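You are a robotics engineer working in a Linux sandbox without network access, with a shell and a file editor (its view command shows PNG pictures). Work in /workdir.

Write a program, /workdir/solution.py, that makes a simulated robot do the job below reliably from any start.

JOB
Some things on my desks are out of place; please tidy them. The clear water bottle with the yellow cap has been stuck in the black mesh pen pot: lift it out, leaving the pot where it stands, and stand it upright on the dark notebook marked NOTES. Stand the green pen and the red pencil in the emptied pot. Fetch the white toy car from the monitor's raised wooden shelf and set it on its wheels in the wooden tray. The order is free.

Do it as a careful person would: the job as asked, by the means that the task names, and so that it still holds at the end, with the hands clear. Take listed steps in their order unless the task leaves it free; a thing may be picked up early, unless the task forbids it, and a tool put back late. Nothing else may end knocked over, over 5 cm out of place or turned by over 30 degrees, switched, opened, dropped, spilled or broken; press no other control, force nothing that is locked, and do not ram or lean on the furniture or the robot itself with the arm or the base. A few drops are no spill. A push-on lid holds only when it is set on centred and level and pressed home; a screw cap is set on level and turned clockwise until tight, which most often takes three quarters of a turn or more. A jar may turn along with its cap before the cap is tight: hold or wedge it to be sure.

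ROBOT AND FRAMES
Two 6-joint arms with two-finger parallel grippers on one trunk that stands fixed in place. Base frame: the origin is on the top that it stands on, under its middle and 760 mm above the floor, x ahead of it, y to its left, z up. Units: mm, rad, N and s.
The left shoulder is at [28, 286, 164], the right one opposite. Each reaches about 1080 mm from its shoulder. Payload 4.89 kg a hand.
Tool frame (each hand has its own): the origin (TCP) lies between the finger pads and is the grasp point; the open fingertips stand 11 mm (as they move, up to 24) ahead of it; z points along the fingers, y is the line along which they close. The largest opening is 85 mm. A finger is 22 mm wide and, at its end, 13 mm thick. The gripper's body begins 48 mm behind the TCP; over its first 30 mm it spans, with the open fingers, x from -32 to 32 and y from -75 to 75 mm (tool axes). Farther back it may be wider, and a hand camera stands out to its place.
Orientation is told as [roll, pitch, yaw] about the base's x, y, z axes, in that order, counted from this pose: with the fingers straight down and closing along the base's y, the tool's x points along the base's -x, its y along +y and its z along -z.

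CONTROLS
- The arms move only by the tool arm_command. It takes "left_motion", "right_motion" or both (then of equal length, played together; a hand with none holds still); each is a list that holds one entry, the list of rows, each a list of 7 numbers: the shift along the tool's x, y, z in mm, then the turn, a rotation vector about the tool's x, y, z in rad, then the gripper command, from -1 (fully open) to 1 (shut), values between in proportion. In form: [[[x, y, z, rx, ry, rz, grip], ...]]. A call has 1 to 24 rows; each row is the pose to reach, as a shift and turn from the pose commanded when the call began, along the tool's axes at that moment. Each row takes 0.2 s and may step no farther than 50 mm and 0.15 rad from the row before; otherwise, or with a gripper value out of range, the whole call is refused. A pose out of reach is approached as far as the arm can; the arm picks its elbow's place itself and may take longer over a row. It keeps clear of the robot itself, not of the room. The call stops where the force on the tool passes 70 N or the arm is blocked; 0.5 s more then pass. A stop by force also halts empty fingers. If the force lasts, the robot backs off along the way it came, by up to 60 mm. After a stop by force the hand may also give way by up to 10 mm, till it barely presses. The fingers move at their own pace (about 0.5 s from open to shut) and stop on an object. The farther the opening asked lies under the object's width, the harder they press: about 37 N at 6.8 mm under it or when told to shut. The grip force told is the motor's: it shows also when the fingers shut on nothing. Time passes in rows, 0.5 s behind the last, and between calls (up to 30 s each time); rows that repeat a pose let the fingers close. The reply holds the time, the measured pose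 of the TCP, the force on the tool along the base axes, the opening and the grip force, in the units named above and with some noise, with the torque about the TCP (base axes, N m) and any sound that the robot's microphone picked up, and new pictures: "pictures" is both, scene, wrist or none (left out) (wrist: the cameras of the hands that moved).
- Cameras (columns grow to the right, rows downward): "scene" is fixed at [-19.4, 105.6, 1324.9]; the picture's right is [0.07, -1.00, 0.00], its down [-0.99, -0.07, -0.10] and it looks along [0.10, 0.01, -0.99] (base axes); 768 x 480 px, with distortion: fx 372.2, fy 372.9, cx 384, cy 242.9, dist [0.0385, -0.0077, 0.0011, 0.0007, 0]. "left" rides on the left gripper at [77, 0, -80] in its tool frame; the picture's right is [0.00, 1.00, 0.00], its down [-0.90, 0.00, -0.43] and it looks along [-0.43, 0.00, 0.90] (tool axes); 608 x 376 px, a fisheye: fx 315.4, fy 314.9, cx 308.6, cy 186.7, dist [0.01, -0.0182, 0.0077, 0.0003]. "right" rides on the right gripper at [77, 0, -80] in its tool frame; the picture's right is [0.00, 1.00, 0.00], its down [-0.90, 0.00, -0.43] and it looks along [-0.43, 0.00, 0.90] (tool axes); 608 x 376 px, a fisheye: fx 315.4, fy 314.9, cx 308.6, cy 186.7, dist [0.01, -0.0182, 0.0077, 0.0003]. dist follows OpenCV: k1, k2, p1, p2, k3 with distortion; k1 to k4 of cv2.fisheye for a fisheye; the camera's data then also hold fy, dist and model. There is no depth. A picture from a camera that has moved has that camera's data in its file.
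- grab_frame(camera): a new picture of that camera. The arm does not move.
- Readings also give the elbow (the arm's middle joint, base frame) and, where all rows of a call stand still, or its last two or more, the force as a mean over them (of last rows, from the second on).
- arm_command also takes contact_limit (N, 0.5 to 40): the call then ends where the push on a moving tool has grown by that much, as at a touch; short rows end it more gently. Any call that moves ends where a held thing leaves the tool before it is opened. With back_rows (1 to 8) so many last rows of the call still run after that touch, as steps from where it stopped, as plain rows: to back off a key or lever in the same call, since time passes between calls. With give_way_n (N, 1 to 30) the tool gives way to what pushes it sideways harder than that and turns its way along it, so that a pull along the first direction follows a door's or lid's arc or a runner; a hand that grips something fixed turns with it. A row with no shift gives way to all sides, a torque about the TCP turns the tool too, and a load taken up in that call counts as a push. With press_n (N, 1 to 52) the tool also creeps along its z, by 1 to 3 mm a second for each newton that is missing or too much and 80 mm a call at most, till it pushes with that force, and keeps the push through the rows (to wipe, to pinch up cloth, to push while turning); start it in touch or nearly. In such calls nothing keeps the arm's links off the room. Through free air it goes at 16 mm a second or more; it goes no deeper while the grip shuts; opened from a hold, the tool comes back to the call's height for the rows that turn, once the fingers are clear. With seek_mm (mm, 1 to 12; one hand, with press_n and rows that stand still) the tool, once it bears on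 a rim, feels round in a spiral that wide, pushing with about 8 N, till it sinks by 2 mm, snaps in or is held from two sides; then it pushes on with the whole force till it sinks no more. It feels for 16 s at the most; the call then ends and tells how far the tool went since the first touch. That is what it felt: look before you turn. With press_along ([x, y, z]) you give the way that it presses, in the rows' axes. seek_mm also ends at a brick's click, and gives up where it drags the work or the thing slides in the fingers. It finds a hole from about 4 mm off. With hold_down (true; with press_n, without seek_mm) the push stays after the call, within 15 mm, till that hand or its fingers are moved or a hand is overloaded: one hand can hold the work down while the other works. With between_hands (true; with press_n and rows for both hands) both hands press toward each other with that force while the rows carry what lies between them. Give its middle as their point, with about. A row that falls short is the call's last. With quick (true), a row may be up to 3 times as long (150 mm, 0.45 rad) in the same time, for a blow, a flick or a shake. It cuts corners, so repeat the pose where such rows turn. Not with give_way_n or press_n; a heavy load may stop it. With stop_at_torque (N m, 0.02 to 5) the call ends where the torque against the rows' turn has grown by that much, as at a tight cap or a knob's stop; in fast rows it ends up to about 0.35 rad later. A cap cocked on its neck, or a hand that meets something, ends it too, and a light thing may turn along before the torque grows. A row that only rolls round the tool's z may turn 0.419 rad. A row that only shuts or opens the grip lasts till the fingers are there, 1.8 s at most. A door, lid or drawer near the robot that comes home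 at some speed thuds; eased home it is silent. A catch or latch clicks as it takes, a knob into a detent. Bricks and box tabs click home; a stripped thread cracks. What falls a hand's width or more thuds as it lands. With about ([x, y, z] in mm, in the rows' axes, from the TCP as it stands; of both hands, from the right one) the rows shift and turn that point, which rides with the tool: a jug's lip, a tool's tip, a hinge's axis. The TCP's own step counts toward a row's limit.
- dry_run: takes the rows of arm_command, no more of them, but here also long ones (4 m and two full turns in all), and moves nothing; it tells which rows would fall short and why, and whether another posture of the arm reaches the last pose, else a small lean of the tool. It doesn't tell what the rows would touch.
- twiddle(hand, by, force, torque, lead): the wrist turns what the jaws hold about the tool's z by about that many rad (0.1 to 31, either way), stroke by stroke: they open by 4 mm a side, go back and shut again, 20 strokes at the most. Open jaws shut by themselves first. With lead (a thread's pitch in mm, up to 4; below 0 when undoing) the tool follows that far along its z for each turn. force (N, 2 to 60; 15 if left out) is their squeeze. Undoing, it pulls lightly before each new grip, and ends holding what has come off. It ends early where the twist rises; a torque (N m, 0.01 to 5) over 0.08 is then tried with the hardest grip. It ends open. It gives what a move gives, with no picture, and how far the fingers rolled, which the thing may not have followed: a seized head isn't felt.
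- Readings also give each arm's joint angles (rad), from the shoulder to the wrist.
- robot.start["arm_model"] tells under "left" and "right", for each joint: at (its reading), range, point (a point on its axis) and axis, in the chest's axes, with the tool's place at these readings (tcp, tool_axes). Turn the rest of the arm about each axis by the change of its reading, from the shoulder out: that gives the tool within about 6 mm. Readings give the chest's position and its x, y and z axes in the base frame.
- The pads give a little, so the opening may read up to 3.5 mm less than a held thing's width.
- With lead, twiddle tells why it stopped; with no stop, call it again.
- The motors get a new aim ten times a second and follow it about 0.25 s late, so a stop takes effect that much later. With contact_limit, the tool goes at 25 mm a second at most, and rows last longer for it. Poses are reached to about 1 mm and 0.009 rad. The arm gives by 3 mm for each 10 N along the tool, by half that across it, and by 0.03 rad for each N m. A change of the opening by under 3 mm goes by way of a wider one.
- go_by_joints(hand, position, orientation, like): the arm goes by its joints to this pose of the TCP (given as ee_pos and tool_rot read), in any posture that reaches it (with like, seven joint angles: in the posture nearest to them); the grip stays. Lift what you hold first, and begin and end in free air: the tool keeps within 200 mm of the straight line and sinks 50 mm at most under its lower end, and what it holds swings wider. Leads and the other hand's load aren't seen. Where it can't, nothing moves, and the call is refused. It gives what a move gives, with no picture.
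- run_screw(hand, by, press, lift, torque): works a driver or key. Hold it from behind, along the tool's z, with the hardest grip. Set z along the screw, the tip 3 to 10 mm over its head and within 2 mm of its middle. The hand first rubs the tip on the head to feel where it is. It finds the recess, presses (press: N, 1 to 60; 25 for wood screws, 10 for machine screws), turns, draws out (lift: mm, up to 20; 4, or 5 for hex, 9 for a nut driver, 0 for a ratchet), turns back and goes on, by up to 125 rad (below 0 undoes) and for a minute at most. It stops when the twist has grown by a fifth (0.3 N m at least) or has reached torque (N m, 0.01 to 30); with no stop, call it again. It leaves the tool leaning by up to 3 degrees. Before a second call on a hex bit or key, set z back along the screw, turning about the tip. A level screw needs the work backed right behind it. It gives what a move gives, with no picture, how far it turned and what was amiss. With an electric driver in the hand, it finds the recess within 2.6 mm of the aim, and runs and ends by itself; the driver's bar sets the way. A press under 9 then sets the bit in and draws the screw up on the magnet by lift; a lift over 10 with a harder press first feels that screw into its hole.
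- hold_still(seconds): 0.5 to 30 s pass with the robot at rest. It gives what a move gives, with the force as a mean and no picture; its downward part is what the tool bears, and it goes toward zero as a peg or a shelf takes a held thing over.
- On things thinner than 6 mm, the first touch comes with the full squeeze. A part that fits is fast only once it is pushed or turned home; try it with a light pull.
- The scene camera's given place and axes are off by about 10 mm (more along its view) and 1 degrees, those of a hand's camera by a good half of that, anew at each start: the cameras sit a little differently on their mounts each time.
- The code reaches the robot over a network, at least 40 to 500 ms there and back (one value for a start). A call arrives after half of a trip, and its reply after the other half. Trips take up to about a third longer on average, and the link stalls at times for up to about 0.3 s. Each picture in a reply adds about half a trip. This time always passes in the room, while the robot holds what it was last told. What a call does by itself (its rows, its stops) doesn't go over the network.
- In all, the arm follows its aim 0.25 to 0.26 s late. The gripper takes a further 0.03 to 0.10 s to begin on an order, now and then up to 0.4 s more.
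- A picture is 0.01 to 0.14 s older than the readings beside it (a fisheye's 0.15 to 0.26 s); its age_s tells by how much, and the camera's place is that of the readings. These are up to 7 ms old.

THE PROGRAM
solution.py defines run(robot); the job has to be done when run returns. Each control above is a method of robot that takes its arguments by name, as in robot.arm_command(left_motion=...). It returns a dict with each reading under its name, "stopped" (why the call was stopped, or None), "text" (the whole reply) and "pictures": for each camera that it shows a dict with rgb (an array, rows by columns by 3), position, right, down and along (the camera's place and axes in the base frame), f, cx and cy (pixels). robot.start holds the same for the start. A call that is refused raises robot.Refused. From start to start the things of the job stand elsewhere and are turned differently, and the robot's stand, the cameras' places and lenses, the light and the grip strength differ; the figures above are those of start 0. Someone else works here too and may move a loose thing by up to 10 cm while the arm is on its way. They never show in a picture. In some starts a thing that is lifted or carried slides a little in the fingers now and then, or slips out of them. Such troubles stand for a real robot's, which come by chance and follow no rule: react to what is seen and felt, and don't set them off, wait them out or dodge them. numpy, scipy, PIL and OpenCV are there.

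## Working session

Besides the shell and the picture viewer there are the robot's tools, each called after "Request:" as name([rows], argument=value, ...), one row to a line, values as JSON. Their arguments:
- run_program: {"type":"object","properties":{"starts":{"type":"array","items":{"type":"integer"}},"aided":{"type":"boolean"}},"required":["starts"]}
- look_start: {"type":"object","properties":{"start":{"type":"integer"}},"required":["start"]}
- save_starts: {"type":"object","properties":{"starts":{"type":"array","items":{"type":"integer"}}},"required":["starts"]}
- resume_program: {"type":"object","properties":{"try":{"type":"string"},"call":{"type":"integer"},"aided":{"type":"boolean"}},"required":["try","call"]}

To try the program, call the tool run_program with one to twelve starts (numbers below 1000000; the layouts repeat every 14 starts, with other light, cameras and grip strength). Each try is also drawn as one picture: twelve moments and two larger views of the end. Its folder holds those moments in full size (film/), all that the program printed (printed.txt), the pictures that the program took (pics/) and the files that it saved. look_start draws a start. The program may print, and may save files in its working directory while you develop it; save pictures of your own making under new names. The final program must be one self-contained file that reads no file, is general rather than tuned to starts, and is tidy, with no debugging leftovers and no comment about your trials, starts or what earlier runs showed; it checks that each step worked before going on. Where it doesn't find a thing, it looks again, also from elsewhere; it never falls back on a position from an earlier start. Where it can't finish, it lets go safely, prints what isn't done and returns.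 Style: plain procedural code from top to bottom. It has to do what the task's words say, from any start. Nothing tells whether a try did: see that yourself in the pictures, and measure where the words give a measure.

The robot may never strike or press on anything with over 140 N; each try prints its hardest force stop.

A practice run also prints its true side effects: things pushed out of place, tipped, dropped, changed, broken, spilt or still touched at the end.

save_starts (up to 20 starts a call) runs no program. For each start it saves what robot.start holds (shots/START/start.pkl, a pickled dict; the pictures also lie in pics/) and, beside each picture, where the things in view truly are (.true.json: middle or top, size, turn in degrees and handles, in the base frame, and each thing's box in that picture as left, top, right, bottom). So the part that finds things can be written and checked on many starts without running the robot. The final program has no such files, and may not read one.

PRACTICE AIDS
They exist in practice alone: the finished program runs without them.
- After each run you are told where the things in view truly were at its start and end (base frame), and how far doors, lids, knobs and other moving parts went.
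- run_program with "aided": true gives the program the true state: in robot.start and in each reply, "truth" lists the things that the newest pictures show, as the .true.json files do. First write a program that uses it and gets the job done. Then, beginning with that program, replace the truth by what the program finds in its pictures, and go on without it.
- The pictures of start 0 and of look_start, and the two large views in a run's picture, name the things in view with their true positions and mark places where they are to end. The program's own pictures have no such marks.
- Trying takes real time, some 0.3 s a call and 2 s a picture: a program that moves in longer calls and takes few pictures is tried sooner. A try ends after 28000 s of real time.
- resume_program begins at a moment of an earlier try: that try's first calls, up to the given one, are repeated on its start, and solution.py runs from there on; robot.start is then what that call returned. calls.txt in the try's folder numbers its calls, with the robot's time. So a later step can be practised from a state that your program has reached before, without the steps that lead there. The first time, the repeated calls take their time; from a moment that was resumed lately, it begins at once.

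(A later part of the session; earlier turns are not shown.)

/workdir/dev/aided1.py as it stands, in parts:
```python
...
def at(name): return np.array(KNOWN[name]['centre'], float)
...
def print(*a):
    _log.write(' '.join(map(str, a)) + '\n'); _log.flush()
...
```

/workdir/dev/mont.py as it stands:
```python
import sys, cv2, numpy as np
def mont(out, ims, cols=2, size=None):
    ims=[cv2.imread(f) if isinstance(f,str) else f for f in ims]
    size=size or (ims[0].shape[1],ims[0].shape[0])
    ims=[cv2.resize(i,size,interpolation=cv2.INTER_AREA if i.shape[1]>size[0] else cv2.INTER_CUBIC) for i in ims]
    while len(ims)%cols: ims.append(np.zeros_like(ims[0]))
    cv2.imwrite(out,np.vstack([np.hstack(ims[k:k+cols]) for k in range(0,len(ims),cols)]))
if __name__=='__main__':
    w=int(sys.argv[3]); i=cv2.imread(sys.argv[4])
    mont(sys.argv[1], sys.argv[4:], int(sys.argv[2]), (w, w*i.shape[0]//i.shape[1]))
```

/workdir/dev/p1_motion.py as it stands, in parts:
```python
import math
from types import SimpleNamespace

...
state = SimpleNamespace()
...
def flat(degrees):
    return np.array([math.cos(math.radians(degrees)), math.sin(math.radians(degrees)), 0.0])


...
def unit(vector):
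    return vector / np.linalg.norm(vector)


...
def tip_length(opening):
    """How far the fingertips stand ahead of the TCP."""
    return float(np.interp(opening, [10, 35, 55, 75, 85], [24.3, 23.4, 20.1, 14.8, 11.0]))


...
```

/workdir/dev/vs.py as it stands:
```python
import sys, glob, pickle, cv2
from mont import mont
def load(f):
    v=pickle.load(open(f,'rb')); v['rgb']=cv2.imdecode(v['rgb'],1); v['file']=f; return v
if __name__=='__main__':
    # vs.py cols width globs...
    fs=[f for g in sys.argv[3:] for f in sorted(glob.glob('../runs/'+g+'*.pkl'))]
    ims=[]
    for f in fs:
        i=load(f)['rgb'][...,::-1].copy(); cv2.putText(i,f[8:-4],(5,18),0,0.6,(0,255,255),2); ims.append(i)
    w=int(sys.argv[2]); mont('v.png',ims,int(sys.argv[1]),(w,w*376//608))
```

Request:
run_program(starts=[14,17,18,19,22], aided=true)

```text
start 14: the program crashed; ended at 123 s after 80 calls; force stops 0; side effects: none; picture: runs/019_start14/film.png
truly, at the start (base frame, mm): water bottle middle [400.0, 0.0, 111.0], turned 0.0 degrees; notebook middle [440.0, -160.0, 7.0], turned -88.0 degrees; pen middle [108.0, 7.0, 5.0], turned -103.0 degrees; pen pot top [400.0, 0.0, 4.0], turned 0.0 degrees; pencil middle [122.0, -89.0, 4.0], turned 1.0 degrees; toy coupe middle [-53.0, 947.0, 167.0], turned 4.0 degrees; wooden tray top [530.0, 60.0, 6.0], turned 90.0 degrees; spray bottle trigger middle [563.0, -279.0, 226.0], turned to -0.0 degrees (shut 0.0, open 20.0); spray bottle middle [600.0, -277.0, 135.0], turned 0.0 degrees; capo jaw middle [526.0, -310.0, 6.0], turned to -0.0 degrees (shut 0.0, open 25.0); power strip switch middle [652.0, 215.0, 40.0], turned to 12.0 degrees (shut -12.0, open 12.0); guitar capo middle [512.0, -312.0, 6.0],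 turned 100.0 degrees; water dish middle [590.0, -400.0, 20.0], turned 0.0 degrees; lid middle [400.0, 0.0, 214.0], turned 0.0 degrees; wooden tray middle [530.0, 60.0, 23.0], turned 90.0 degrees; patch lead middle [408.0, -375.0, 11.0]
truly, at the end (base frame, mm): water bottle middle [400.0, 0.0, 111.0], turned 0.0 degrees; notebook middle [440.0, -160.0, 7.0], turned -88.0 degrees; pen middle [108.0, 7.0, 5.0], turned -103.0 degrees; pencil middle [122.0, -89.0, 4.0], turned 1.0 degrees; toy coupe middle [-53.0, 947.0, 167.0], turned 4.0 degrees; wooden tray top [530.0, 60.0, 6.0], turned 90.0 degrees; lid middle [400.0, 0.0, 214.0], turned 0.0 degrees; spray bottle trigger middle [564.0, -274.0, 225.0], turned to -0.0 degrees (shut 0.0, open 20.0); spray bottle middle [600.0, -274.0, 135.0], turned 0.0 degrees; pen pot middle [400.0, 0.0, 49.0], turned 0.0 degrees; drive gain knob middle [316.0, -298.0, 43.0], turned to 135.0 degrees (shut 0.0, open 270.0); drive tone knob middle [316.0, -332.0, 43.0], turned to 135.0 degrees (shut 0.0, open 270.0); guitar capo middle [512.0, -312.0, 6.0], turned 100.0 degrees; patch lead plug middle [349.0, -331.0, 18.0], turned -90.0 degrees; capo jaw middle [526.0, -310.0, 6.0], turned to -0.0 degrees (shut 0.0, open 25.0); drive pedal footswitch middle [244.0, -315.0, 46.0], slid to -0.0 (shut 0.0, open 2.0)
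truly, parts that move: spray bottle trigger turns from 0 (shut) to 20 (open) degrees: -0 at the start, -0 to -0 on the way, -0 at the end; capo jaw turns from 0 (shut) to 25 (open) degrees: -0 at the start, -0 to -0 on the way, -0 at the end; power strip switch turns from -12 (shut) to 12 (open) degrees: 12 at the start, 12 to 12 on the way, 12 at the end; drive gain knob turns from 0 (shut) to 270 (open) degrees: 135 at the start, 135 to 135 on the way, 135 at the end; tempo dial turns from 0 (shut) to 270 (open) degrees: 67.5 at the start, 67.5 to 67.5 on the way, 67.5 at the end; metronome switch turns from -12 (shut) to 12 (open) degrees: -12 at the start, -12 to -12 on the way, -12 at the end; drive pedal footswitch slides from 0 (shut) to 2 (open) mm: -0 at the start, -0 to -0 on the way, -0 at the end; drive tone knob turns from 0 (shut) to 270 (open) degrees: 135 at the start, 135 to 135 on the way, 135 at the end
Traceback (most recent call last):
  File "solution.py", line 443, in run
    travel(hand, make_pose(at(name)*[1,1,0] + z*UP, -45, -20)); pair(hand, name.split()[-1])
    ~~~~~~^^^^^^^^^^^^^^^^^^^^^^^^^^^^^^^^^^^^^^^^^^^^^^^^^^^^
  File "solution.py", line 188, in travel
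    go(hand, route(hand, pose_now(hand), goal, height), step)
    ~~^^^^^^^^^^^^^^^^^^^^^^^^^^^^^^^^^^^^^^^^^^^^^^^^^^^^^^^
  File "solution.py", line 160, in go
    raise Trouble(f"the {hand} arm did not get where it should ({stopped or 'it fell short'})")
<run_path>.Trouble: the left arm did not get where it should (it fell short)

start 17: the program crashed; ended at 136 s after 80 calls; force stops 0; side effects: none; picture: runs/019_start17/film.png
truly, at the start (base frame, mm): water bottle middle [400.0, 0.0, 111.0], turned 0.0 degrees; notebook middle [440.0, -160.0, 7.0], turned -88.0 degrees; pen middle [162.0, -219.0, 5.0], turned 34.0 degrees; pen pot top [400.0, 0.0, 4.0], turned 0.0 degrees; pencil middle [154.0, 33.0, 4.0], turned 66.0 degrees; toy coupe middle [-53.0, 947.0, 167.0], turned 4.0 degrees; wooden tray top [530.0, 60.0, 6.0], turned 90.0 degrees; spray bottle trigger middle [563.0, -270.0, 225.0], turned to -0.0 degrees (shut 0.0, open 20.0); lid middle [400.0, 0.0, 214.0], turned 0.0 degrees; spray bottle middle [600.0, -270.0, 135.0], turned 0.0 degrees; wooden tray middle [530.0, 60.0, 23.0], turned 90.0 degrees; water dish middle [590.0, -400.0, 20.0], turned 0.0 degrees; capo jaw middle [526.0, -310.0, 6.0], turned to -0.0 degrees (shut 0.0, open 25.0); power strip switch middle [652.0, 215.0, 40.0], turned to 12.0 degrees (shut -12.0, open 12.0); guitar capo middle [512.0, -312.0, 6.0], turned 100.0 degrees; pen pot middle [400.0, 0.0, 49.0], turned 0.0 degrees
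truly, at the end (base frame, mm): water bottle middle [400.0, 0.0, 111.0], turned 0.0 degrees; notebook middle [440.0, -160.0, 7.0], turned -88.0 degrees; pen middle [162.0, -219.0, 5.0], turned 34.0 degrees; pencil middle [154.0, 33.0, 4.0], turned 66.0 degrees; toy coupe middle [-53.0, 947.0, 167.0], turned 4.0 degrees; wooden tray top [530.0, 60.0, 6.0], turned 90.0 degrees; lid middle [400.0, 0.0, 214.0], turned 0.0 degrees; spray bottle middle [600.0, -270.0, 135.0], turned 0.0 degrees; pen pot middle [400.0, 0.0, 49.0], turned 0.0 degrees; drive gain knob middle [316.0, -298.0, 43.0], turned to 135.0 degrees (shut 0.0, open 270.0); drive tone knob middle [316.0, -332.0, 43.0], turned to 135.0 degrees (shut 0.0, open 270.0); guitar capo middle [512.0, -312.0, 6.0], turned 100.0 degrees; patch lead plug middle [349.0, -331.0, 18.0], turned -90.0 degrees; capo jaw middle [526.0, -310.0, 6.0], turned to -0.0 degrees (shut 0.0, open 25.0); drive pedal footswitch middle [244.0, -315.0, 46.0], slid to -0.0 (shut 0.0, open 2.0); wooden tray middle [530.0, 60.0, 23.0], turned 90.0 degrees
truly, parts that move: spray bottle trigger turns from 0 (shut) to 20 (open) degrees: -0 at the start, -0 to -0 on the way, -0 at the end; capo jaw turns from 0 (shut) to 25 (open) degrees: -0 at the start, -0 to -0 on the way, -0 at the end; power strip switch turns from -12 (shut) to 12 (open) degrees: 12 at the start, 12 to 12 on the way, 12 at the end; tempo dial turns from 0 (shut) to 270 (open) degrees: 67.5 at the start, 67.5 to 67.5 on the way, 67.5 at the end; metronome switch turns from -12 (shut) to 12 (open) degrees: -12 at the start, -12 to -12 on the way, -12 at the end; drive gain knob turns from 0 (shut) to 270 (open) degrees: 135 at the start, 135 to 135 on the way, 135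 at the end; drive pedal footswitch slides from 0 (shut) to 2 (open) mm: -0 at the start, -0 to -0 on the way, -0 at the end; drive tone knob turns from 0 (shut) to 270 (open) degrees: 135 at the start, 135 to 135 on the way, 135 at the end
Traceback (most recent call last):
  File "solution.py", line 443, in run
    travel(hand, make_pose(at(name)*[1,1,0] + z*UP, -45, -20)); pair(hand, name.split()[-1])
    ~~~~~~^^^^^^^^^^^^^^^^^^^^^^^^^^^^^^^^^^^^^^^^^^^^^^^^^^^^
  File "solution.py", line 188, in travel
    go(hand, route(hand, pose_now(hand), goal, height), step)
    ~~^^^^^^^^^^^^^^^^^^^^^^^^^^^^^^^^^^^^^^^^^^^^^^^^^^^^^^^
  File "solution.py", line 160, in go
    raise Trouble(f"the {hand} arm did not get where it should ({stopped or 'it fell short'})")
<run_path>.Trouble: the left arm did not get where it should (it fell short)

start 18: the program ran to its end; ended at 150 s after 93 calls; force stops 0; side effects: none; picture: runs/019_start18/film.png
truly, at the start (base frame, mm): water bottle middle [350.0, 50.0, 111.0], turned 0.0 degrees; notebook middle [390.0, -110.0, 7.0], turned -88.0 degrees; pen middle [112.0, 219.0, 5.0], turned -50.0 degrees; pen pot top [350.0, 50.0, 4.0], turned 0.0 degrees; pencil middle [120.0, -111.0, 4.0], turned 132.0 degrees; toy coupe middle [-103.0, 997.0, 167.0], turned 4.0 degrees; wooden tray top [480.0, 110.0, 6.0], turned 90.0 degrees; spray bottle trigger middle [513.0, -220.0, 225.0], turned to -0.0 degrees (shut 0.0, open 20.0); spray bottle middle [550.0, -220.0, 135.0], turned 0.0 degrees; power strip switch middle [602.0, 265.0, 40.0], turned to 12.0 degrees (shut -12.0, open 12.0); lid middle [350.0, 50.0, 214.0], turned 0.0 degrees; guitar string box middle [491.0, 468.0, 12.0], turned -81.0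 degrees; capo jaw middle [476.0, -260.0, 6.0], turned to -0.0 degrees (shut 0.0, open 25.0); bass string box middle [495.0, 468.0, 4.0], turned -90.0 degrees; guitar capo middle [462.0, -262.0, 6.0], turned 100.0 degrees; aa battery middle [451.0, 364.0, 7.0], turned 20.0 degrees
truly, at the end (base frame, mm): water bottle middle [350.0, 50.0, 111.0], turned 0.0 degrees; notebook middle [390.0, -110.0, 7.0], turned -88.0 degrees; pen middle [112.0, 219.0, 5.0], turned -50.0 degrees; pen pot top [350.0, 50.0, 4.0], turned 0.0 degrees; pencil middle [120.0, -111.0, 4.0], turned 132.0 degrees; toy coupe middle [-103.0, 997.0, 167.0], turned 4.0 degrees; wooden tray top [480.0, 110.0, 6.0], turned 90.0 degrees; lid middle [350.0, 50.0, 214.0], turned 0.0 degrees; wooden tray middle [480.0, 110.0, 23.0], turned 90.0 degrees; power strip switch middle [602.0, 265.0, 40.0], turned to 12.0 degrees (shut -12.0, open 12.0); pen pot middle [350.0, 50.0, 49.0], turned 0.0 degrees; harmonica middle [350.0, 250.0, 11.0], turned -105.0 degrees; spray bottle trigger middle [513.0, -220.0, 225.0], turned to -0.0 degrees (shut 0.0, open 20.0); aa battery middle [451.0, 364.0, 7.0], turned 20.0 degrees; sponge middle [240.0, 140.0, 16.0]; tempo dial middle [232.0, 263.0, 35.0], turned to 67.5 degrees (shut 0.0, open 270.0)
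truly, parts that move: spray bottle trigger turns from 0 (shut) to 20 (open) degrees: -0 at the start, -0 to -0 on the way, -0 at the end; power strip switch turns from -12 (shut) to 12 (open) degrees: 12 at the start, 12 to 12 on the way, 12 at the end; capo jaw turns from 0 (shut) to 25 (open) degrees: -0 at the start, -0 to -0 on the way, -0 at the end; tempo dial turns from 0 (shut) to 270 (open) degrees: 67.5 at the start, 67.5 to 67.5 on the way, 67.5 at the end; drive gain knob turns from 0 (shut) to 270 (open) degrees: 135 at the start, 135 to 135 on the way, 135 at the end; drive tone knob turns from 0 (shut) to 270 (open) degrees: 135 at the start, 135 to 135 on the way, 135 at the end; drive pedal footswitch slides from 0 (shut) to 2 (open) mm: -0 at the start, -0 to -0 on the way, -0 at the end; echo time knob turns from 0 (shut) to 270 (open) degrees: 135 at the start, 135 to 135 on the way, 135 at the end

start 19: the program ran to its end; ended at 120 s after 93 calls; force stops 0; side effects: none; picture: runs/019_start19/film.png
truly, at the start (base frame, mm): water bottle middle [350.0, 0.0, 111.0], turned 0.0 degrees; notebook middle [390.0, -160.0, 7.0], turned -88.0 degrees; pen middle [135.0, 45.0, 5.0], turned -91.0 degrees; pen pot top [350.0, 0.0, 4.0], turned 0.0 degrees; pencil middle [207.0, -116.0, 4.0], turned 82.0 degrees; toy coupe middle [-103.0, 947.0, 167.0], turned 4.0 degrees; wooden tray top [480.0, 60.0, 6.0], turned 90.0 degrees; spray bottle trigger middle [513.0, -272.0, 225.0], turned to -0.0 degrees (shut 0.0, open 20.0); spray bottle middle [550.0, -271.0, 135.0], turned 1.0 degrees; lid middle [350.0, 0.0, 214.0], turned 0.0 degrees; power strip switch middle [602.0, 215.0, 40.0], turned to 12.0 degrees (shut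 -12.0, open 12.0); water dish middle [540.0, -400.0, 20.0], turned 0.0 degrees; capo jaw middle [476.0, -310.0, 6.0], turned to -0.0 degrees (shut 0.0, open 25.0); guitar capo middle [462.0, -312.0, 6.0], turned 100.0 degrees; wooden tray middle [480.0, 60.0, 23.0], turned 90.0 degrees; aa battery middle [451.0, 314.0, 7.0], turned 20.0 degrees
truly, at the end (base frame, mm): water bottle middle [350.0, 0.0, 111.0], turned 0.0 degrees; notebook middle [390.0, -160.0, 7.0], turned -88.0 degrees; pen middle [135.0, 45.0, 5.0], turned -91.0 degrees; pencil middle [207.0, -116.0, 4.0], turned 82.0 degrees; toy coupe middle [-103.0, 947.0, 167.0], turned 4.0 degrees; wooden tray top [480.0, 60.0, 6.0], turned 90.0 degrees; lid middle [350.0, 0.0, 214.0], turned 0.0 degrees; wooden tray middle [480.0, 60.0, 23.0], turned 90.0 degrees; power strip switch middle [602.0, 215.0, 40.0], turned to 12.0 degrees (shut -12.0, open 12.0); pen pot middle [350.0, 0.0, 49.0], turned 0.0 degrees; harmonica middle [350.0, 200.0, 11.0], turned -105.0 degrees; spray bottle trigger middle [513.0, -270.0, 225.0], turned to -0.0 degrees (shut 0.0, open 20.0); aa battery middle [451.0, 314.0, 7.0], turned 20.0 degrees; sponge middle [240.0, 90.0, 16.0]; tempo dial middle [232.0, 213.0, 35.0], turned to 67.5 degrees (shut 0.0, open 270.0); spray bottle middle [550.0, -270.0, 135.0], turned 1.0 degrees
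truly, parts that move: spray bottle trigger turns from 0 (shut) to 20 (open) degrees: -0 at the start, -0 to -0 on the way, -0 at the end; power strip switch turns from -12 (shut) to 12 (open) degrees: 12 at the start, 12 to 12 on the way, 12 at the end; capo jaw turns from 0 (shut) to 25 (open) degrees: -0 at the start, -0 to -0 on the way, -0 at the end; drive gain knob turns from 0 (shut) to 270 (open) degrees: 135 at the start, 135 to 135 on the way, 135 at the end; drive pedal footswitch slides from 0 (shut) to 2 (open) mm: -0 at the start, -0 to -0 on the way, -0 at the end; drive tone knob turns from 0 (shut) to 270 (open) degrees: 135 at the start, 135 to 135 on the way, 135 at the end; tempo dial turns from 0 (shut) to 270 (open) degrees: 67.5 at the start, 67.5 to 67.5 on the way, 67.5 at the end; metronome switch turns from -12 (shut) to 12 (open) degrees: -12 at the start, -12 to -12 on the way, -12 at the end

start 22: the program ran to its end; ended at 110 s after 93 calls; force stops 0; side effects: none; picture: runs/019_start22/film.png
truly, at the start (base frame, mm): water bottle middle [350.0, 0.0, 111.0], turned 0.0 degrees; notebook middle [390.0, -160.0, 7.0], turned -88.0 degrees; pen middle [61.0, 133.0, 5.0], turned 17.0 degrees; pen pot top [350.0, 0.0, 4.0], turned 0.0 degrees; pencil middle [219.0, -89.0, 4.0], turned 91.0 degrees; toy coupe middle [-103.0, 947.0, 167.0], turned 4.0 degrees; wooden tray top [480.0, 60.0, 6.0], turned 90.0 degrees; spray bottle trigger middle [513.0, -270.0, 225.0], turned to -0.0 degrees (shut 0.0, open 20.0); spray bottle middle [550.0, -270.0, 135.0], turned 0.0 degrees; water dish middle [540.0, -400.0, 20.0], turned 0.0 degrees; power strip switch middle [602.0, 215.0, 40.0], turned to 12.0 degrees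 (shut -12.0, open 12.0); capo jaw middle [476.0, -310.0, 6.0], turned to -0.0 degrees (shut 0.0, open 25.0); guitar capo middle [462.0, -312.0, 6.0], turned 100.0 degrees; lid middle [350.0, 0.0, 214.0], turned 0.0 degrees; crumpled paper ball middle [499.0, -520.0, 16.0]; wooden tray middle [480.0, 60.0, 23.0], turned 90.0 degrees
truly, at the end (base frame, mm): water bottle middle [350.0, 0.0, 111.0], turned 0.0 degrees; notebook middle [390.0, -160.0, 7.0], turned -88.0 degrees; pen middle [61.0, 133.0, 5.0], turned 17.0 degrees; pencil middle [219.0, -89.0, 4.0], turned 91.0 degrees; toy coupe middle [-103.0, 947.0, 167.0], turned 4.0 degrees; wooden tray top [480.0, 60.0, 6.0], turned 90.0 degrees; lid middle [350.0, 0.0, 214.0], turned 0.0 degrees; wooden tray middle [480.0, 60.0, 23.0], turned 90.0 degrees; power strip switch middle [602.0, 215.0, 40.0], turned to 12.0 degrees (shut -12.0, open 12.0); pen pot middle [350.0, 0.0, 49.0], turned 0.0 degrees; harmonica middle [350.0, 200.0, 11.0], turned -105.0 degrees; spray bottle trigger middle [513.0, -270.0, 225.0], turned to -0.0 degrees (shut 0.0, open 20.0); aa battery middle [451.0, 314.0, 7.0], turned 20.0 degrees; sponge middle [240.0, 90.0, 16.0]; tempo dial middle [232.0, 213.0, 35.0], turned to 67.5 degrees (shut 0.0, open 270.0); spray bottle middle [550.0, -270.0, 135.0], turned 0.0 degrees
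truly, parts that move: spray bottle trigger turns from 0 (shut) to 20 (open) degrees: -0 at the start, -0 to -0 on the way, -0 at the end; power strip switch turns from -12 (shut) to 12 (open) degrees: 12 at the start, 12 to 12 on the way, 12 at the end; capo jaw turns from 0 (shut) to 25 (open) degrees: -0 at the start, -0 to -0 on the way, -0 at the end; drive gain knob turns from 0 (shut) to 270 (open) degrees: 135 at the start, 135 to 135 on the way, 135 at the end; drive pedal footswitch slides from 0 (shut) to 2 (open) mm: -0 at the start, -0 to -0 on the way, -0 at the end; drive tone knob turns from 0 (shut) to 270 (open) degrees: 135 at the start, 135 to 135 on the way, 135 at the end; tempo dial turns from 0 (shut) to 270 (open) degrees: 67.5 at the start, 67.5 to 67.5 on the way, 67.5 at the end; metronome switch turns from -12 (shut) to 12 (open) degrees: -12 at the start, -12 to -12 on the way, -12 at the end
```

```bash
cd /workdir/dev && python3 - <<'EOF'
import glob, cv2, numpy as np
from vs import load
for s in (14,17,18,19,22):
    out=[]
    for f in sorted(glob.glob(f'../runs/019_start{s}/v*_0.pkl'))[:8]:
        n=int(f.split('/v')[1][:3]); g=glob.glob(f'../runs/019_start{s}/v{n+1:03d}_*')[0]
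        a,b=load(f),load(g)
        ga,gb=[cv2.cvtColor(v['rgb'],cv2.COLOR_RGB2GRAY).astype(np.float32)[40:220,150:450] for v in (a,b)]
        sh,_=cv2.phaseCorrelate(ga,gb)
        out.append((round(float(np.hypot(*sh)),2), round(float(np.linalg.norm(np.subtract(a['position'],b['position']))),1)))
    print(s,out, a['age_s'])
print({k:v for k,v in a.items() if k not in('rgb','truth')})
EOF
python3 vs.py 3 608 '019_start14/v*sweep_a' '019_start14/v*car_*_a'
```

```text
14 [(0.19, 0.1), (0.04, 0.1), (0.04, 0.1), (0.07, 0.0), (0.02, 0.0), (0.11, 0.1), (0.04, 0.1), (0.32, 0.0)] 0.206
17 [(0.13, 0.1), (0.06, 0.1), (0.07, 0.0), (0.05, 0.1), (0.01, 0.0), (0.09, 0.0), (0.08, 0.1), (0.35, 0.1)] 0.198
18 [(0.14, 0.1), (0.05, 0.1), (0.1, 0.0), (0.05, 0.0), (0.05, 0.0), (0.07, 0.1), (0.04, 0.1), (0.23, 0.0)] 0.232
19 [(0.07, 0.2), (0.19, 0.2), (0.08, 0.1), (0.19, 0.1), (0.09, 0.0), (0.11, 0.1), (0.43, 0.4), (0.37, 0.1)] 0.181
22 [(0.1, 0.1), (0.47, 0.1), (0.14, 0.2), (0.25, 0.0), (0.12, 0.0), (0.26, 0.1), (0.33, 0.2), (1.11, 1.2)] 0.225
{'position': array([-101.3,  759.1,  410.6]), 'right': array([0.9976, 0.0695, 0.0011]), 'down': array([ 0.0621, -0.8862, -0.4592]), 'along': array([-0.031 ,  0.4581, -0.8884]), 'f': 315.4, 'cx': 308.6, 'cy': 186.7, 'fy': 314.9, 'dist': array([ 0.01  , -0.0182,  0.0077,  0.0003]), 'model': 'fisheye', 'age_s': 0.225, 'hand': 'left', 'tool': (array([-102.3,  777.1,  301.2]), array([[-0.04328689,  0.99753616, -0.05520737],
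       [ 0.60187604,  0.0701438 ,  0.79550303],
       [ 0.7974155 ,  0.00120686, -0.60342942]])), 'gap': 85.0, 'tag': 'car_far_0', 'file': '../runs/019_start22/v022_car_far_0.pkl'}
```

View /workdir/dev/v.png

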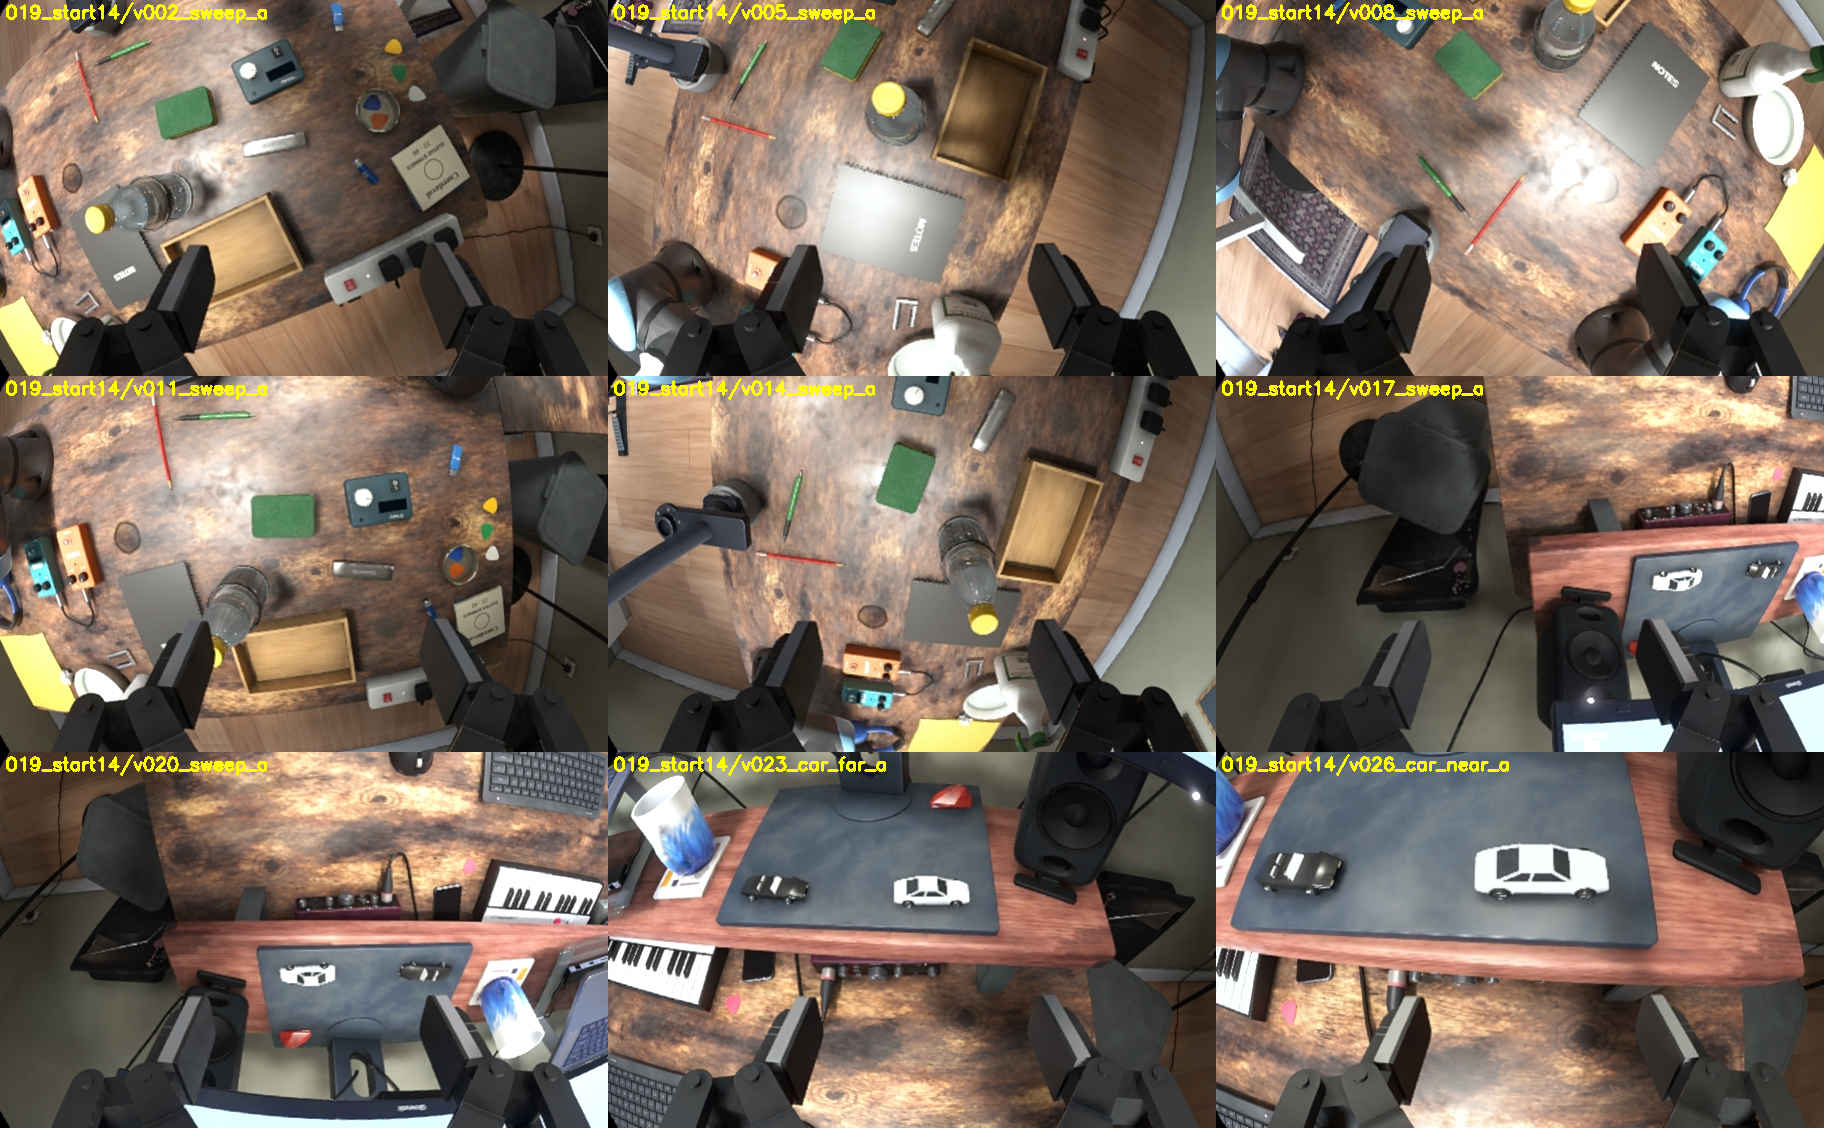

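```bash
cd /workdir/dev && cat > p2_camera.py <<'EOF'


# ---------------------------------------------------------------- the hand cameras

def camera(view, mount=None):
    """Place and axes (right, down, along) of a view's camera, corrected for how it sits on the hand."""
    mount = state.mount[view.hand] if mount is None else mount
    axes = np.array([view.right, view.down, view.along])
    return view.position + mount[3:] @ axes, Rotation.from_rotvec(mount[:3]).as_matrix() @ axes


def rays(view, pixels, mount=None):
    lens = np.array([[view.f, 0, view.cx], [0, view.fy, view.cy], [0, 0, 1]])
    plain = cv2.fisheye.undistortPoints(np.array(pixels, float).reshape(-1, 1, 2), lens, np.array(view.dist))[:, 0]
    directions = np.column_stack([plain, np.ones(len(plain))]) @ camera(view, mount)[1]
    return directions / np.linalg.norm(directions, axis=1, keepdims=True)


def on_level(view, pixels, z, mount=None):
    """Where the rays through these pixels meet the level z."""
    place, directions = camera(view, mount)[0], rays(view, pixels, mount)
    return place + directions * ((z - place[2]) / np.minimum(directions[:, 2], -0.05))[:, None]


def project(view, points):
    place, axes = camera(view)
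    x, y, z = np.moveaxis((points - place) @ axes.T, -1, 0)
    radius = np.hypot(x, y) + 1e-9
    angle = np.arctan2(radius, z)
    scale = angle * np.polyval([*view.dist[::-1], 1.0], np.minimum(angle, 1.3)**2) / radius
    return np.stack([view.cx + view.f * x * scale, view.cy + view.fy * y * scale], -1).astype(np.float32)


def unhidden(view):
    """Mask of the pixels that the gripper does not cover."""
    mask = np.full(view.rgb.shape[:2], 255, np.uint8)
    origin, axes = view.tool
    inner, tip = view.gap / 2, tip_length(view.gap)
    for half, ys, zs in ((13, (inner - 3, inner + 15), (tip - 42, tip + 2)), (15, (inner - 5, inner + 34), (tip - 55, tip - 30)),
                         (20, (50, 72), (-50, -28))):
        for side in (1, -1):
            corners = np.array([[x, side * y, z] for x in (-half, half) for y in ys for z in zs]) @ axes.T + origin
            cv2.fillConvexPoly(mask, cv2.convexHull(project(view, corners).astype(np.int32)), 0)
    return cv2.erode(mask, np.ones((13, 13), np.uint8))


def sample(view, points):
    """Colours that the view shows at a grid of points; NaN where it does not see them."""
    pixels = project(view, points)
    colours = cv2.remap(view.rgb.astype(np.float32), pixels, None, cv2.INTER_LINEAR)
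    colours[cv2.remap(unhidden(view), pixels, None, cv2.INTER_LINEAR) < 255] = np.nan
    return colours


def grid(centre, yaw, along, across):
    """Level grid of points round the centre: columns run along yaw, rows across it."""
    return centre + along[None, :, None] * flat(yaw) + across[:, None, None] * flat(yaw + 90)


def crossing(sights):
    """The point nearest to some lines of sight (place, direction), and by how far the worst one misses it."""
    across = [np.eye(3) - np.outer(direction, direction) for _, direction in sights]
    point = np.linalg.lstsq(sum(across), sum(m @ place for m, (place, _) in zip(across, sights)), rcond=None)[0]
    return point, max(np.linalg.norm(m @ (point - place)) for m, (place, _) in zip(across, sights))


def calibrate(views):
    """Find how the camera sits on the hand: the desk's grain must fall on the same spots in all views."""
    sift = cv2.SIFT_create(1500, contrastThreshold=0.015)
    features = [sift.detectAndCompute(cv2.cvtColor(view.rgb, cv2.COLOR_RGB2GRAY), unhidden(view)) for view in views]
    matched = []
    for (a, (keys_a, codes_a)), (b, (keys_b, codes_b)) in combinations(zip(views, features), 2):
        pairs = np.array([[keys_a[best.queryIdx].pt, keys_b[best.trainIdx].pt]
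                          for best, second in cv2.BFMatcher().knnMatch(codes_a, codes_b, k=2)
                          if best.distance < 0.8 * second.distance]).reshape(-1, 2, 2)
        if len(pairs):
            matched.append((a, b, pairs))

    def misfit(mount):
        return np.concatenate([on_level(a, pairs[:, 0], 0, mount) - on_level(b, pairs[:, 1], 0, mount)
                               for a, b, pairs in matched])[:, :2]

    mount = np.zeros(6)
    spread = np.array([0.01] * 3 + [5.0] * 3)
    for limit in (30.0, 8.0, 3.0):
        near = np.linalg.norm(misfit(mount), axis=1) < limit
        mount = least_squares(lambda m: np.append(misfit(m)[near], m / spread), mount, x_scale=spread,
                              loss="cauchy", f_scale=limit / 4).x
    if near.sum() >= 40:
        state.mount[views[0].hand] = mount
    state.cal = near.sum(), np.median(np.linalg.norm(misfit(mount), axis=1)[near])


def depth_points(first, second):
    """Points in space from two views that were taken side by side."""
    (place, axes), other = camera(first), camera(second)[0]
    side, apart = unit(other - place), np.linalg.norm(other - place)
    ahead = unit(axes[2] - (axes[2] @ side) * side)
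    pitch, most = 1 / 300, 96
    across, down = np.meshgrid(np.arange(-290 - most, 290) * pitch, np.arange(-210, 210) * pitch)
    directions = (np.sin(across)[..., None] * side + np.cos(across)[..., None]
                  * (np.cos(down)[..., None] * ahead + np.sin(down)[..., None] * np.cross(ahead, side)))
    colours = [sample(view, camera(view)[0] + 100 * directions) for view in (first, second)]
    matcher = cv2.StereoSGBM_create(0, most, 5, P1=400, P2=4000, disp12MaxDiff=1, uniquenessRatio=15,
                                    speckleWindowSize=150, speckleRange=1, mode=cv2.STEREO_SGBM_MODE_HH)
    shift = matcher.compute(*[np.nan_to_num(c).astype(np.uint8) for c in colours]) / 16.0
    seen = cv2.erode(np.isfinite(colours[0] + colours[1]).all(-1).astype(np.uint8), np.ones((9, 25), np.uint8)) > 0
    grey = cv2.GaussianBlur(np.nan_to_num(colours[0]).mean(-1), (0, 0), 1.0)
    sure = seen & (shift > 6) & (cv2.blur(np.abs(cv2.Sobel(grey, -1, 1, 0)), (5, 5)) > 8)
    angle = shift[sure] * pitch
    return place + directions[sure] * (apart * np.cos(across[sure] - angle) / np.sin(angle))[:, None]
EOF
sed -i 's/^from types import SimpleNamespace/from itertools import combinations, product\nfrom types import SimpleNamespace/' p1_motion.py
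cat > off.py <<'EOF'
import glob, os, sys, pickle, time, cv2, numpy as np
from types import SimpleNamespace
from mont import mont
for p in ('p1_motion.py','p2_camera.py','p3_find.py'):
    if os.path.exists(p): exec(compile(open(p).read(), p, 'exec'))
def loadv(f):
    v=pickle.load(open(f,'rb')); v['rgb']=cv2.imdecode(v['rgb'],1); v['file']=f
    v['position']=np.array(v['position'],float)
    return SimpleNamespace(**v)
def V(run, tag): return [loadv(f) for f in sorted(glob.glob(f'../runs/{run}/v*_{tag}.pkl'))]
def truth(views, name):
    for v in views[::-1]:
        for t in v.truth or []:
            if t['name']==name and 'centre' in t: return t
def reset(): state.mount={'left':np.zeros(6),'right':np.zeros(6)}
_C = pickle.load(open('cal.pkl','rb')) if os.path.exists('cal.pkl') else {}
def setup(run):
    reset(); vs = (V(run,'sweep_a')[:5] or V(run,'survey')[:4])
    if run not in _C: calibrate(vs); _C[run]=state.mount['left']; pickle.dump(_C,open('cal.pkl','wb'))
    state.mount['left']=_C[run]; return vs
RUNS=['005_start0','006_start2','006_start3']+[f'008_start{s}' for s in range(4,14)]
PAIRS=[f'019_start{s}' for s in (14,17,18,19,22)]
reset()
EOF
python3 - <<'EOF'
from off import *
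np.set_printoptions(precision=2,suppress=True)
for run in RUNS[:6]+PAIRS:
    reset(); vs=(V(run,'sweep_a')[:5] or V(run,'survey')[:4]); t=time.time(); calibrate(vs); m=state.mount['left']
    print(run, np.degrees(m[:3]), m[3:], state.cal, round(time.time()-t,1))
    if run in PAIRS: reset(); calibrate(V(run,'sweep_b')[:4]); m=state.mount['left']; print('           ', np.degrees(m[:3]), m[3:], state.cal)
ims=[]
for run,tag in (('008_start4','survey'),('008_start4','pen_at'),('008_start4','pen_lift'),('008_start4','held'),('008_start7','car_at'),('008_start9','pen_lift')):
    setup(run); v=V(run,tag)[0]; i=v.rgb[...,::-1].copy(); i[unhidden(v)==0,2]=150; ims.append(i)
mont('v.png',ims,3,(500,310))
EOF
```

```text
005_start0 [-0.12  0.41 -0.08] [ -3.23  -5.39 -10.05] (np.int64(478), np.float64(0.6854904818287127)) 1.4
006_start2 [-0.16  0.38 -0.48] [-3.44  0.25  6.55] (np.int64(467), np.float64(0.5791677447103853)) 1.3
006_start3 [ 0.14 -0.55 -0.65] [-1.39  2.12  0.91] (np.int64(445), np.float64(0.5992308584558783)) 1.3
008_start4 [ 0.12  0.21 -0.19] [-1.05  0.3  -7.28] (np.int64(514), np.float64(0.6105757183988711)) 1.2
008_start5 [ 0.49 -0.15  0.39] [2.21 0.98 2.17] (np.int64(513), np.float64(0.799154014044273)) 1.2
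008_start6 [-0.23  0.13 -0.28] [ 0.27 -4.89  4.33] (np.int64(647), np.float64(0.529478345303655)) 1.2
019_start14 [-0.08 -0.24 -0.24] [-3.56  1.38 -5.58] (np.int64(1009), np.float64(0.6564839810071327)) 2.0
            [-0.09 -0.27 -0.06] [-3.13  0.9  -6.  ] (np.int64(529), np.float64(0.5748527160403697))
019_start17 [-0.3  -0.14 -0.01] [-0.04 -0.2  -3.51] (np.int64(1046), np.float64(0.5707755463642415)) 2.0
            [-0.32 -0.13 -0.01] [ 0.06 -0.04 -3.43] (np.int64(531), np.float64(0.5421583907100123))
019_start18 [-0.   -0.15  0.34] [-0.33 -2.2   2.75] (np.int64(1131), np.float64(0.7209144790454812)) 1.8
            [-0.04 -0.17  0.46] [-0.37 -2.16  2.94] (np.int64(509), np.float64(0.6681098241151107))
019_start19 [ 0.32 -0.11  0.08] [ 5.22  4.77 -2.79] (np.int64(1015), np.float64(0.7145727330492286)) 1.8
            [ 0.28 -0.07  0.06] [ 5.38  5.12 -2.54] (np.int64(403), np.float64(0.603037744672513))
019_start22 [ 0.37 -0.29 -0.1 ] [ 3.52 -1.59  2.21] (np.int64(1094), np.float64(0.6243482836927893)) 2.0
            [ 0.39 -0.29  0.09] [ 3.85 -2.19  1.94] (np.int64(470), np.float64(0.6396984304674344))
```

View /workdir/dev/v.png

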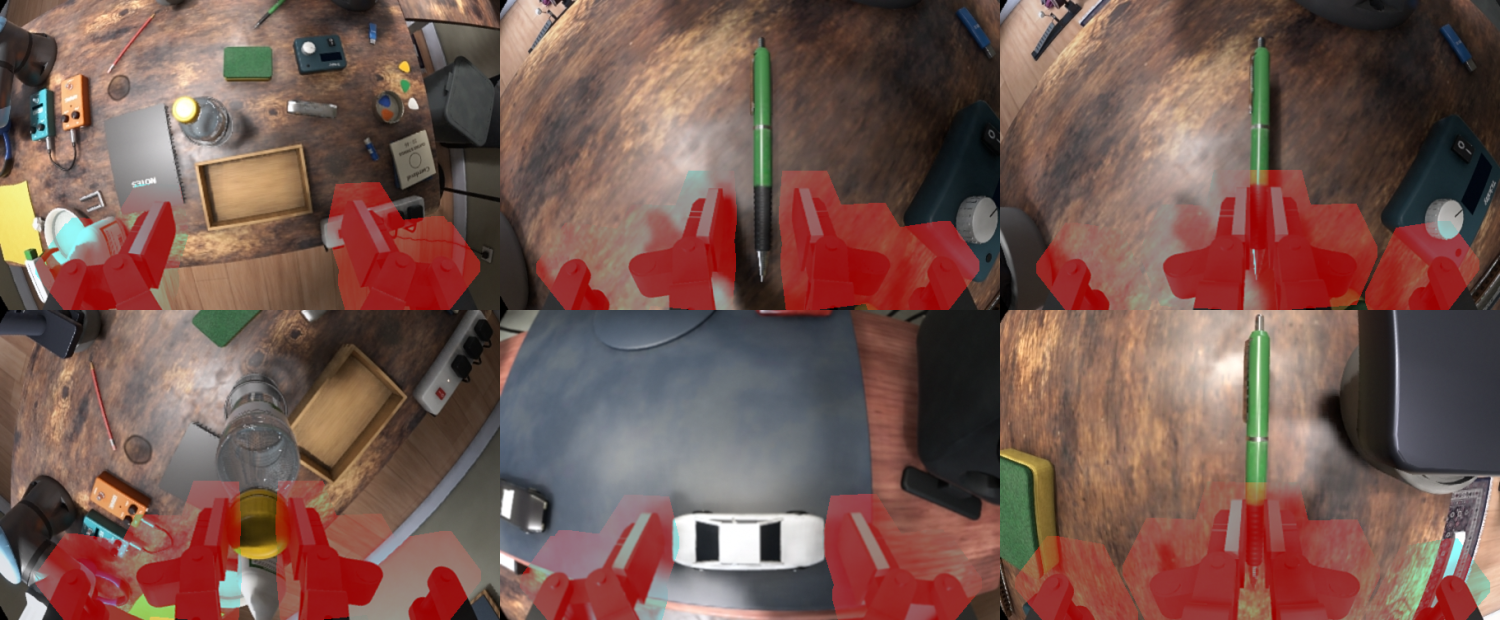

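```bash
cd /workdir/dev && python3 - <<'EOF'
s=open('p2_camera.py').read()
s=s.replace("""((13, (inner - 3, inner + 15), (tip - 42, tip + 2)), (15, (inner - 5, inner + 34), (tip - 55, tip - 30)),
                         (20, (50, 72), (-50, -28)))""","""((12, (inner, inner + 14), (tip - 42, tip)), (15, (inner - 2, inner + 30), (tip - 60, tip - 32)),
                         (18, (50, 70), (-65, -30)))""")
open('p2_camera.py','w').write(s)
EOF
python3 - <<'EOF'
from off import *
ims=[]
for run in (PAIRS[0],PAIRS[2],PAIRS[4]):
    setup(run); t=time.time()
    P=[depth_points(a,b) for a,b in zip(V(run,'sweep_a'),V(run,'sweep_b'))]
    print(run,[len(p) for p in P],time.time()-t, [np.round(np.median(p[np.abs(p[:,2])<20,2]),1) for p in P])
    P=np.vstack(P); P=P[(P[:,2]>-20)&(P[:,2]<600)]
    c=np.floor((P-[-400,-600,-20])/10).astype(int); u,n=np.unique(c,axis=0,return_counts=True); u=u[n>=6]
    u=u[(u[:,0]>=0)&(u[:,0]<120)&(u[:,1]>=0)&(u[:,1]<180)]
    H=np.zeros((120,180)); np.maximum.at(H,(119-u[:,0],179-u[:,1]),u[:,2]+1)
    im=cv2.applyColorMap(np.clip(H*6,0,255).astype(np.uint8),cv2.COLORMAP_TURBO); im[H==0]=0
    ims.append(cv2.resize(im,None,fx=5,fy=5,interpolation=0))
mont('v.png',ims,2,(900,600))
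EOF
```

```text
019_start14 [91623, 87331, 105807, 101338, 94042, 77170, 84016] 4.681438684463501 [np.float64(2.9), np.float64(-3.7), np.float64(1.5), np.float64(0.1), np.float64(-3.6), np.float64(-0.1), np.float64(7.0)]
019_start18 [87461, 87053, 102233, 92827, 96145, 74023, 89324] 4.29165244102478 [np.float64(1.4), np.float64(4.0), np.float64(0.1), np.float64(0.6), np.float64(-4.8), np.float64(-1.6), np.float64(1.7)]
019_start22 [76862, 87084, 106700, 96892, 96227, 73174, 82796] 4.3217973709106445 [np.float64(2.8), np.float64(-2.2), np.float64(1.2), np.float64(-1.5), np.float64(3.1), np.float64(0.7), np.float64(-1.4)]
```

View /workdir/dev/v.png

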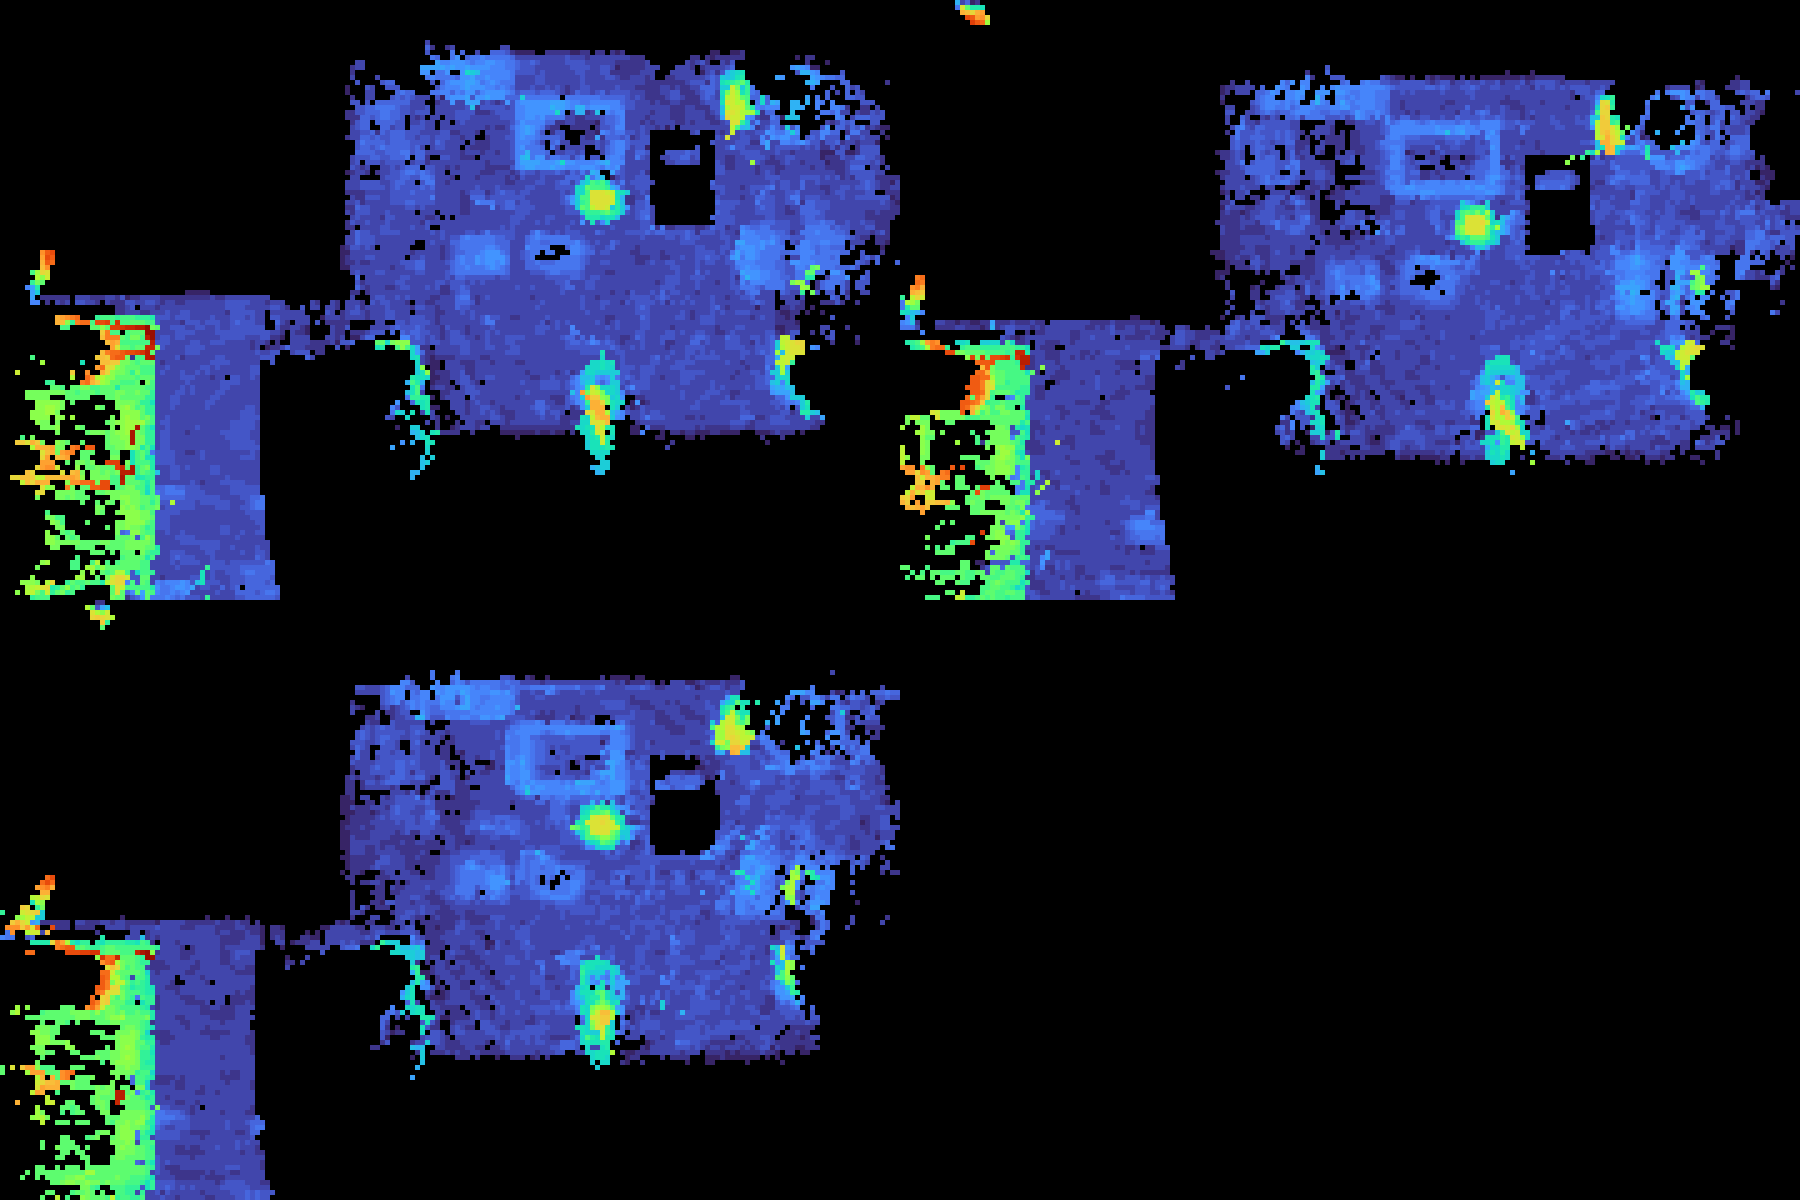

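```bash
cd /workdir/dev && cat > p3_find.py <<'EOF'


def top_view(views, centre, half, pitch, yaw=0.0):
    """Square picture of the level through the centre, merged from the views; what lies on that level comes out sharp."""
    steps = np.arange(-round(half / pitch), round(half / pitch) + 1) * pitch
    layers = np.sort([sample(view, grid(centre, yaw, steps, steps)) for view in views], axis=0)
    count = np.isfinite(layers).sum(0, keepdims=True)
    return sum(np.take_along_axis(layers, np.maximum(middle, 0), 0)[0] for middle in ((count - 1) // 2, count // 2)) / 2
EOF
python3 - <<'EOF'
from off import *
ims=[]
for run in (PAIRS[0],PAIRS[3],RUNS[3]):
    vs=setup(run)
    for z in (13,45):
        t=time.time(); T=top_view(vs,np.array([350,-30,z]),400,1.6)
        ims.append(np.nan_to_num(T).astype(np.uint8)[::-1,:,::-1])
print(time.time()-t)
mont('v.png',ims,3,(500,500))
EOF
```

```text
0.5089776515960693
```

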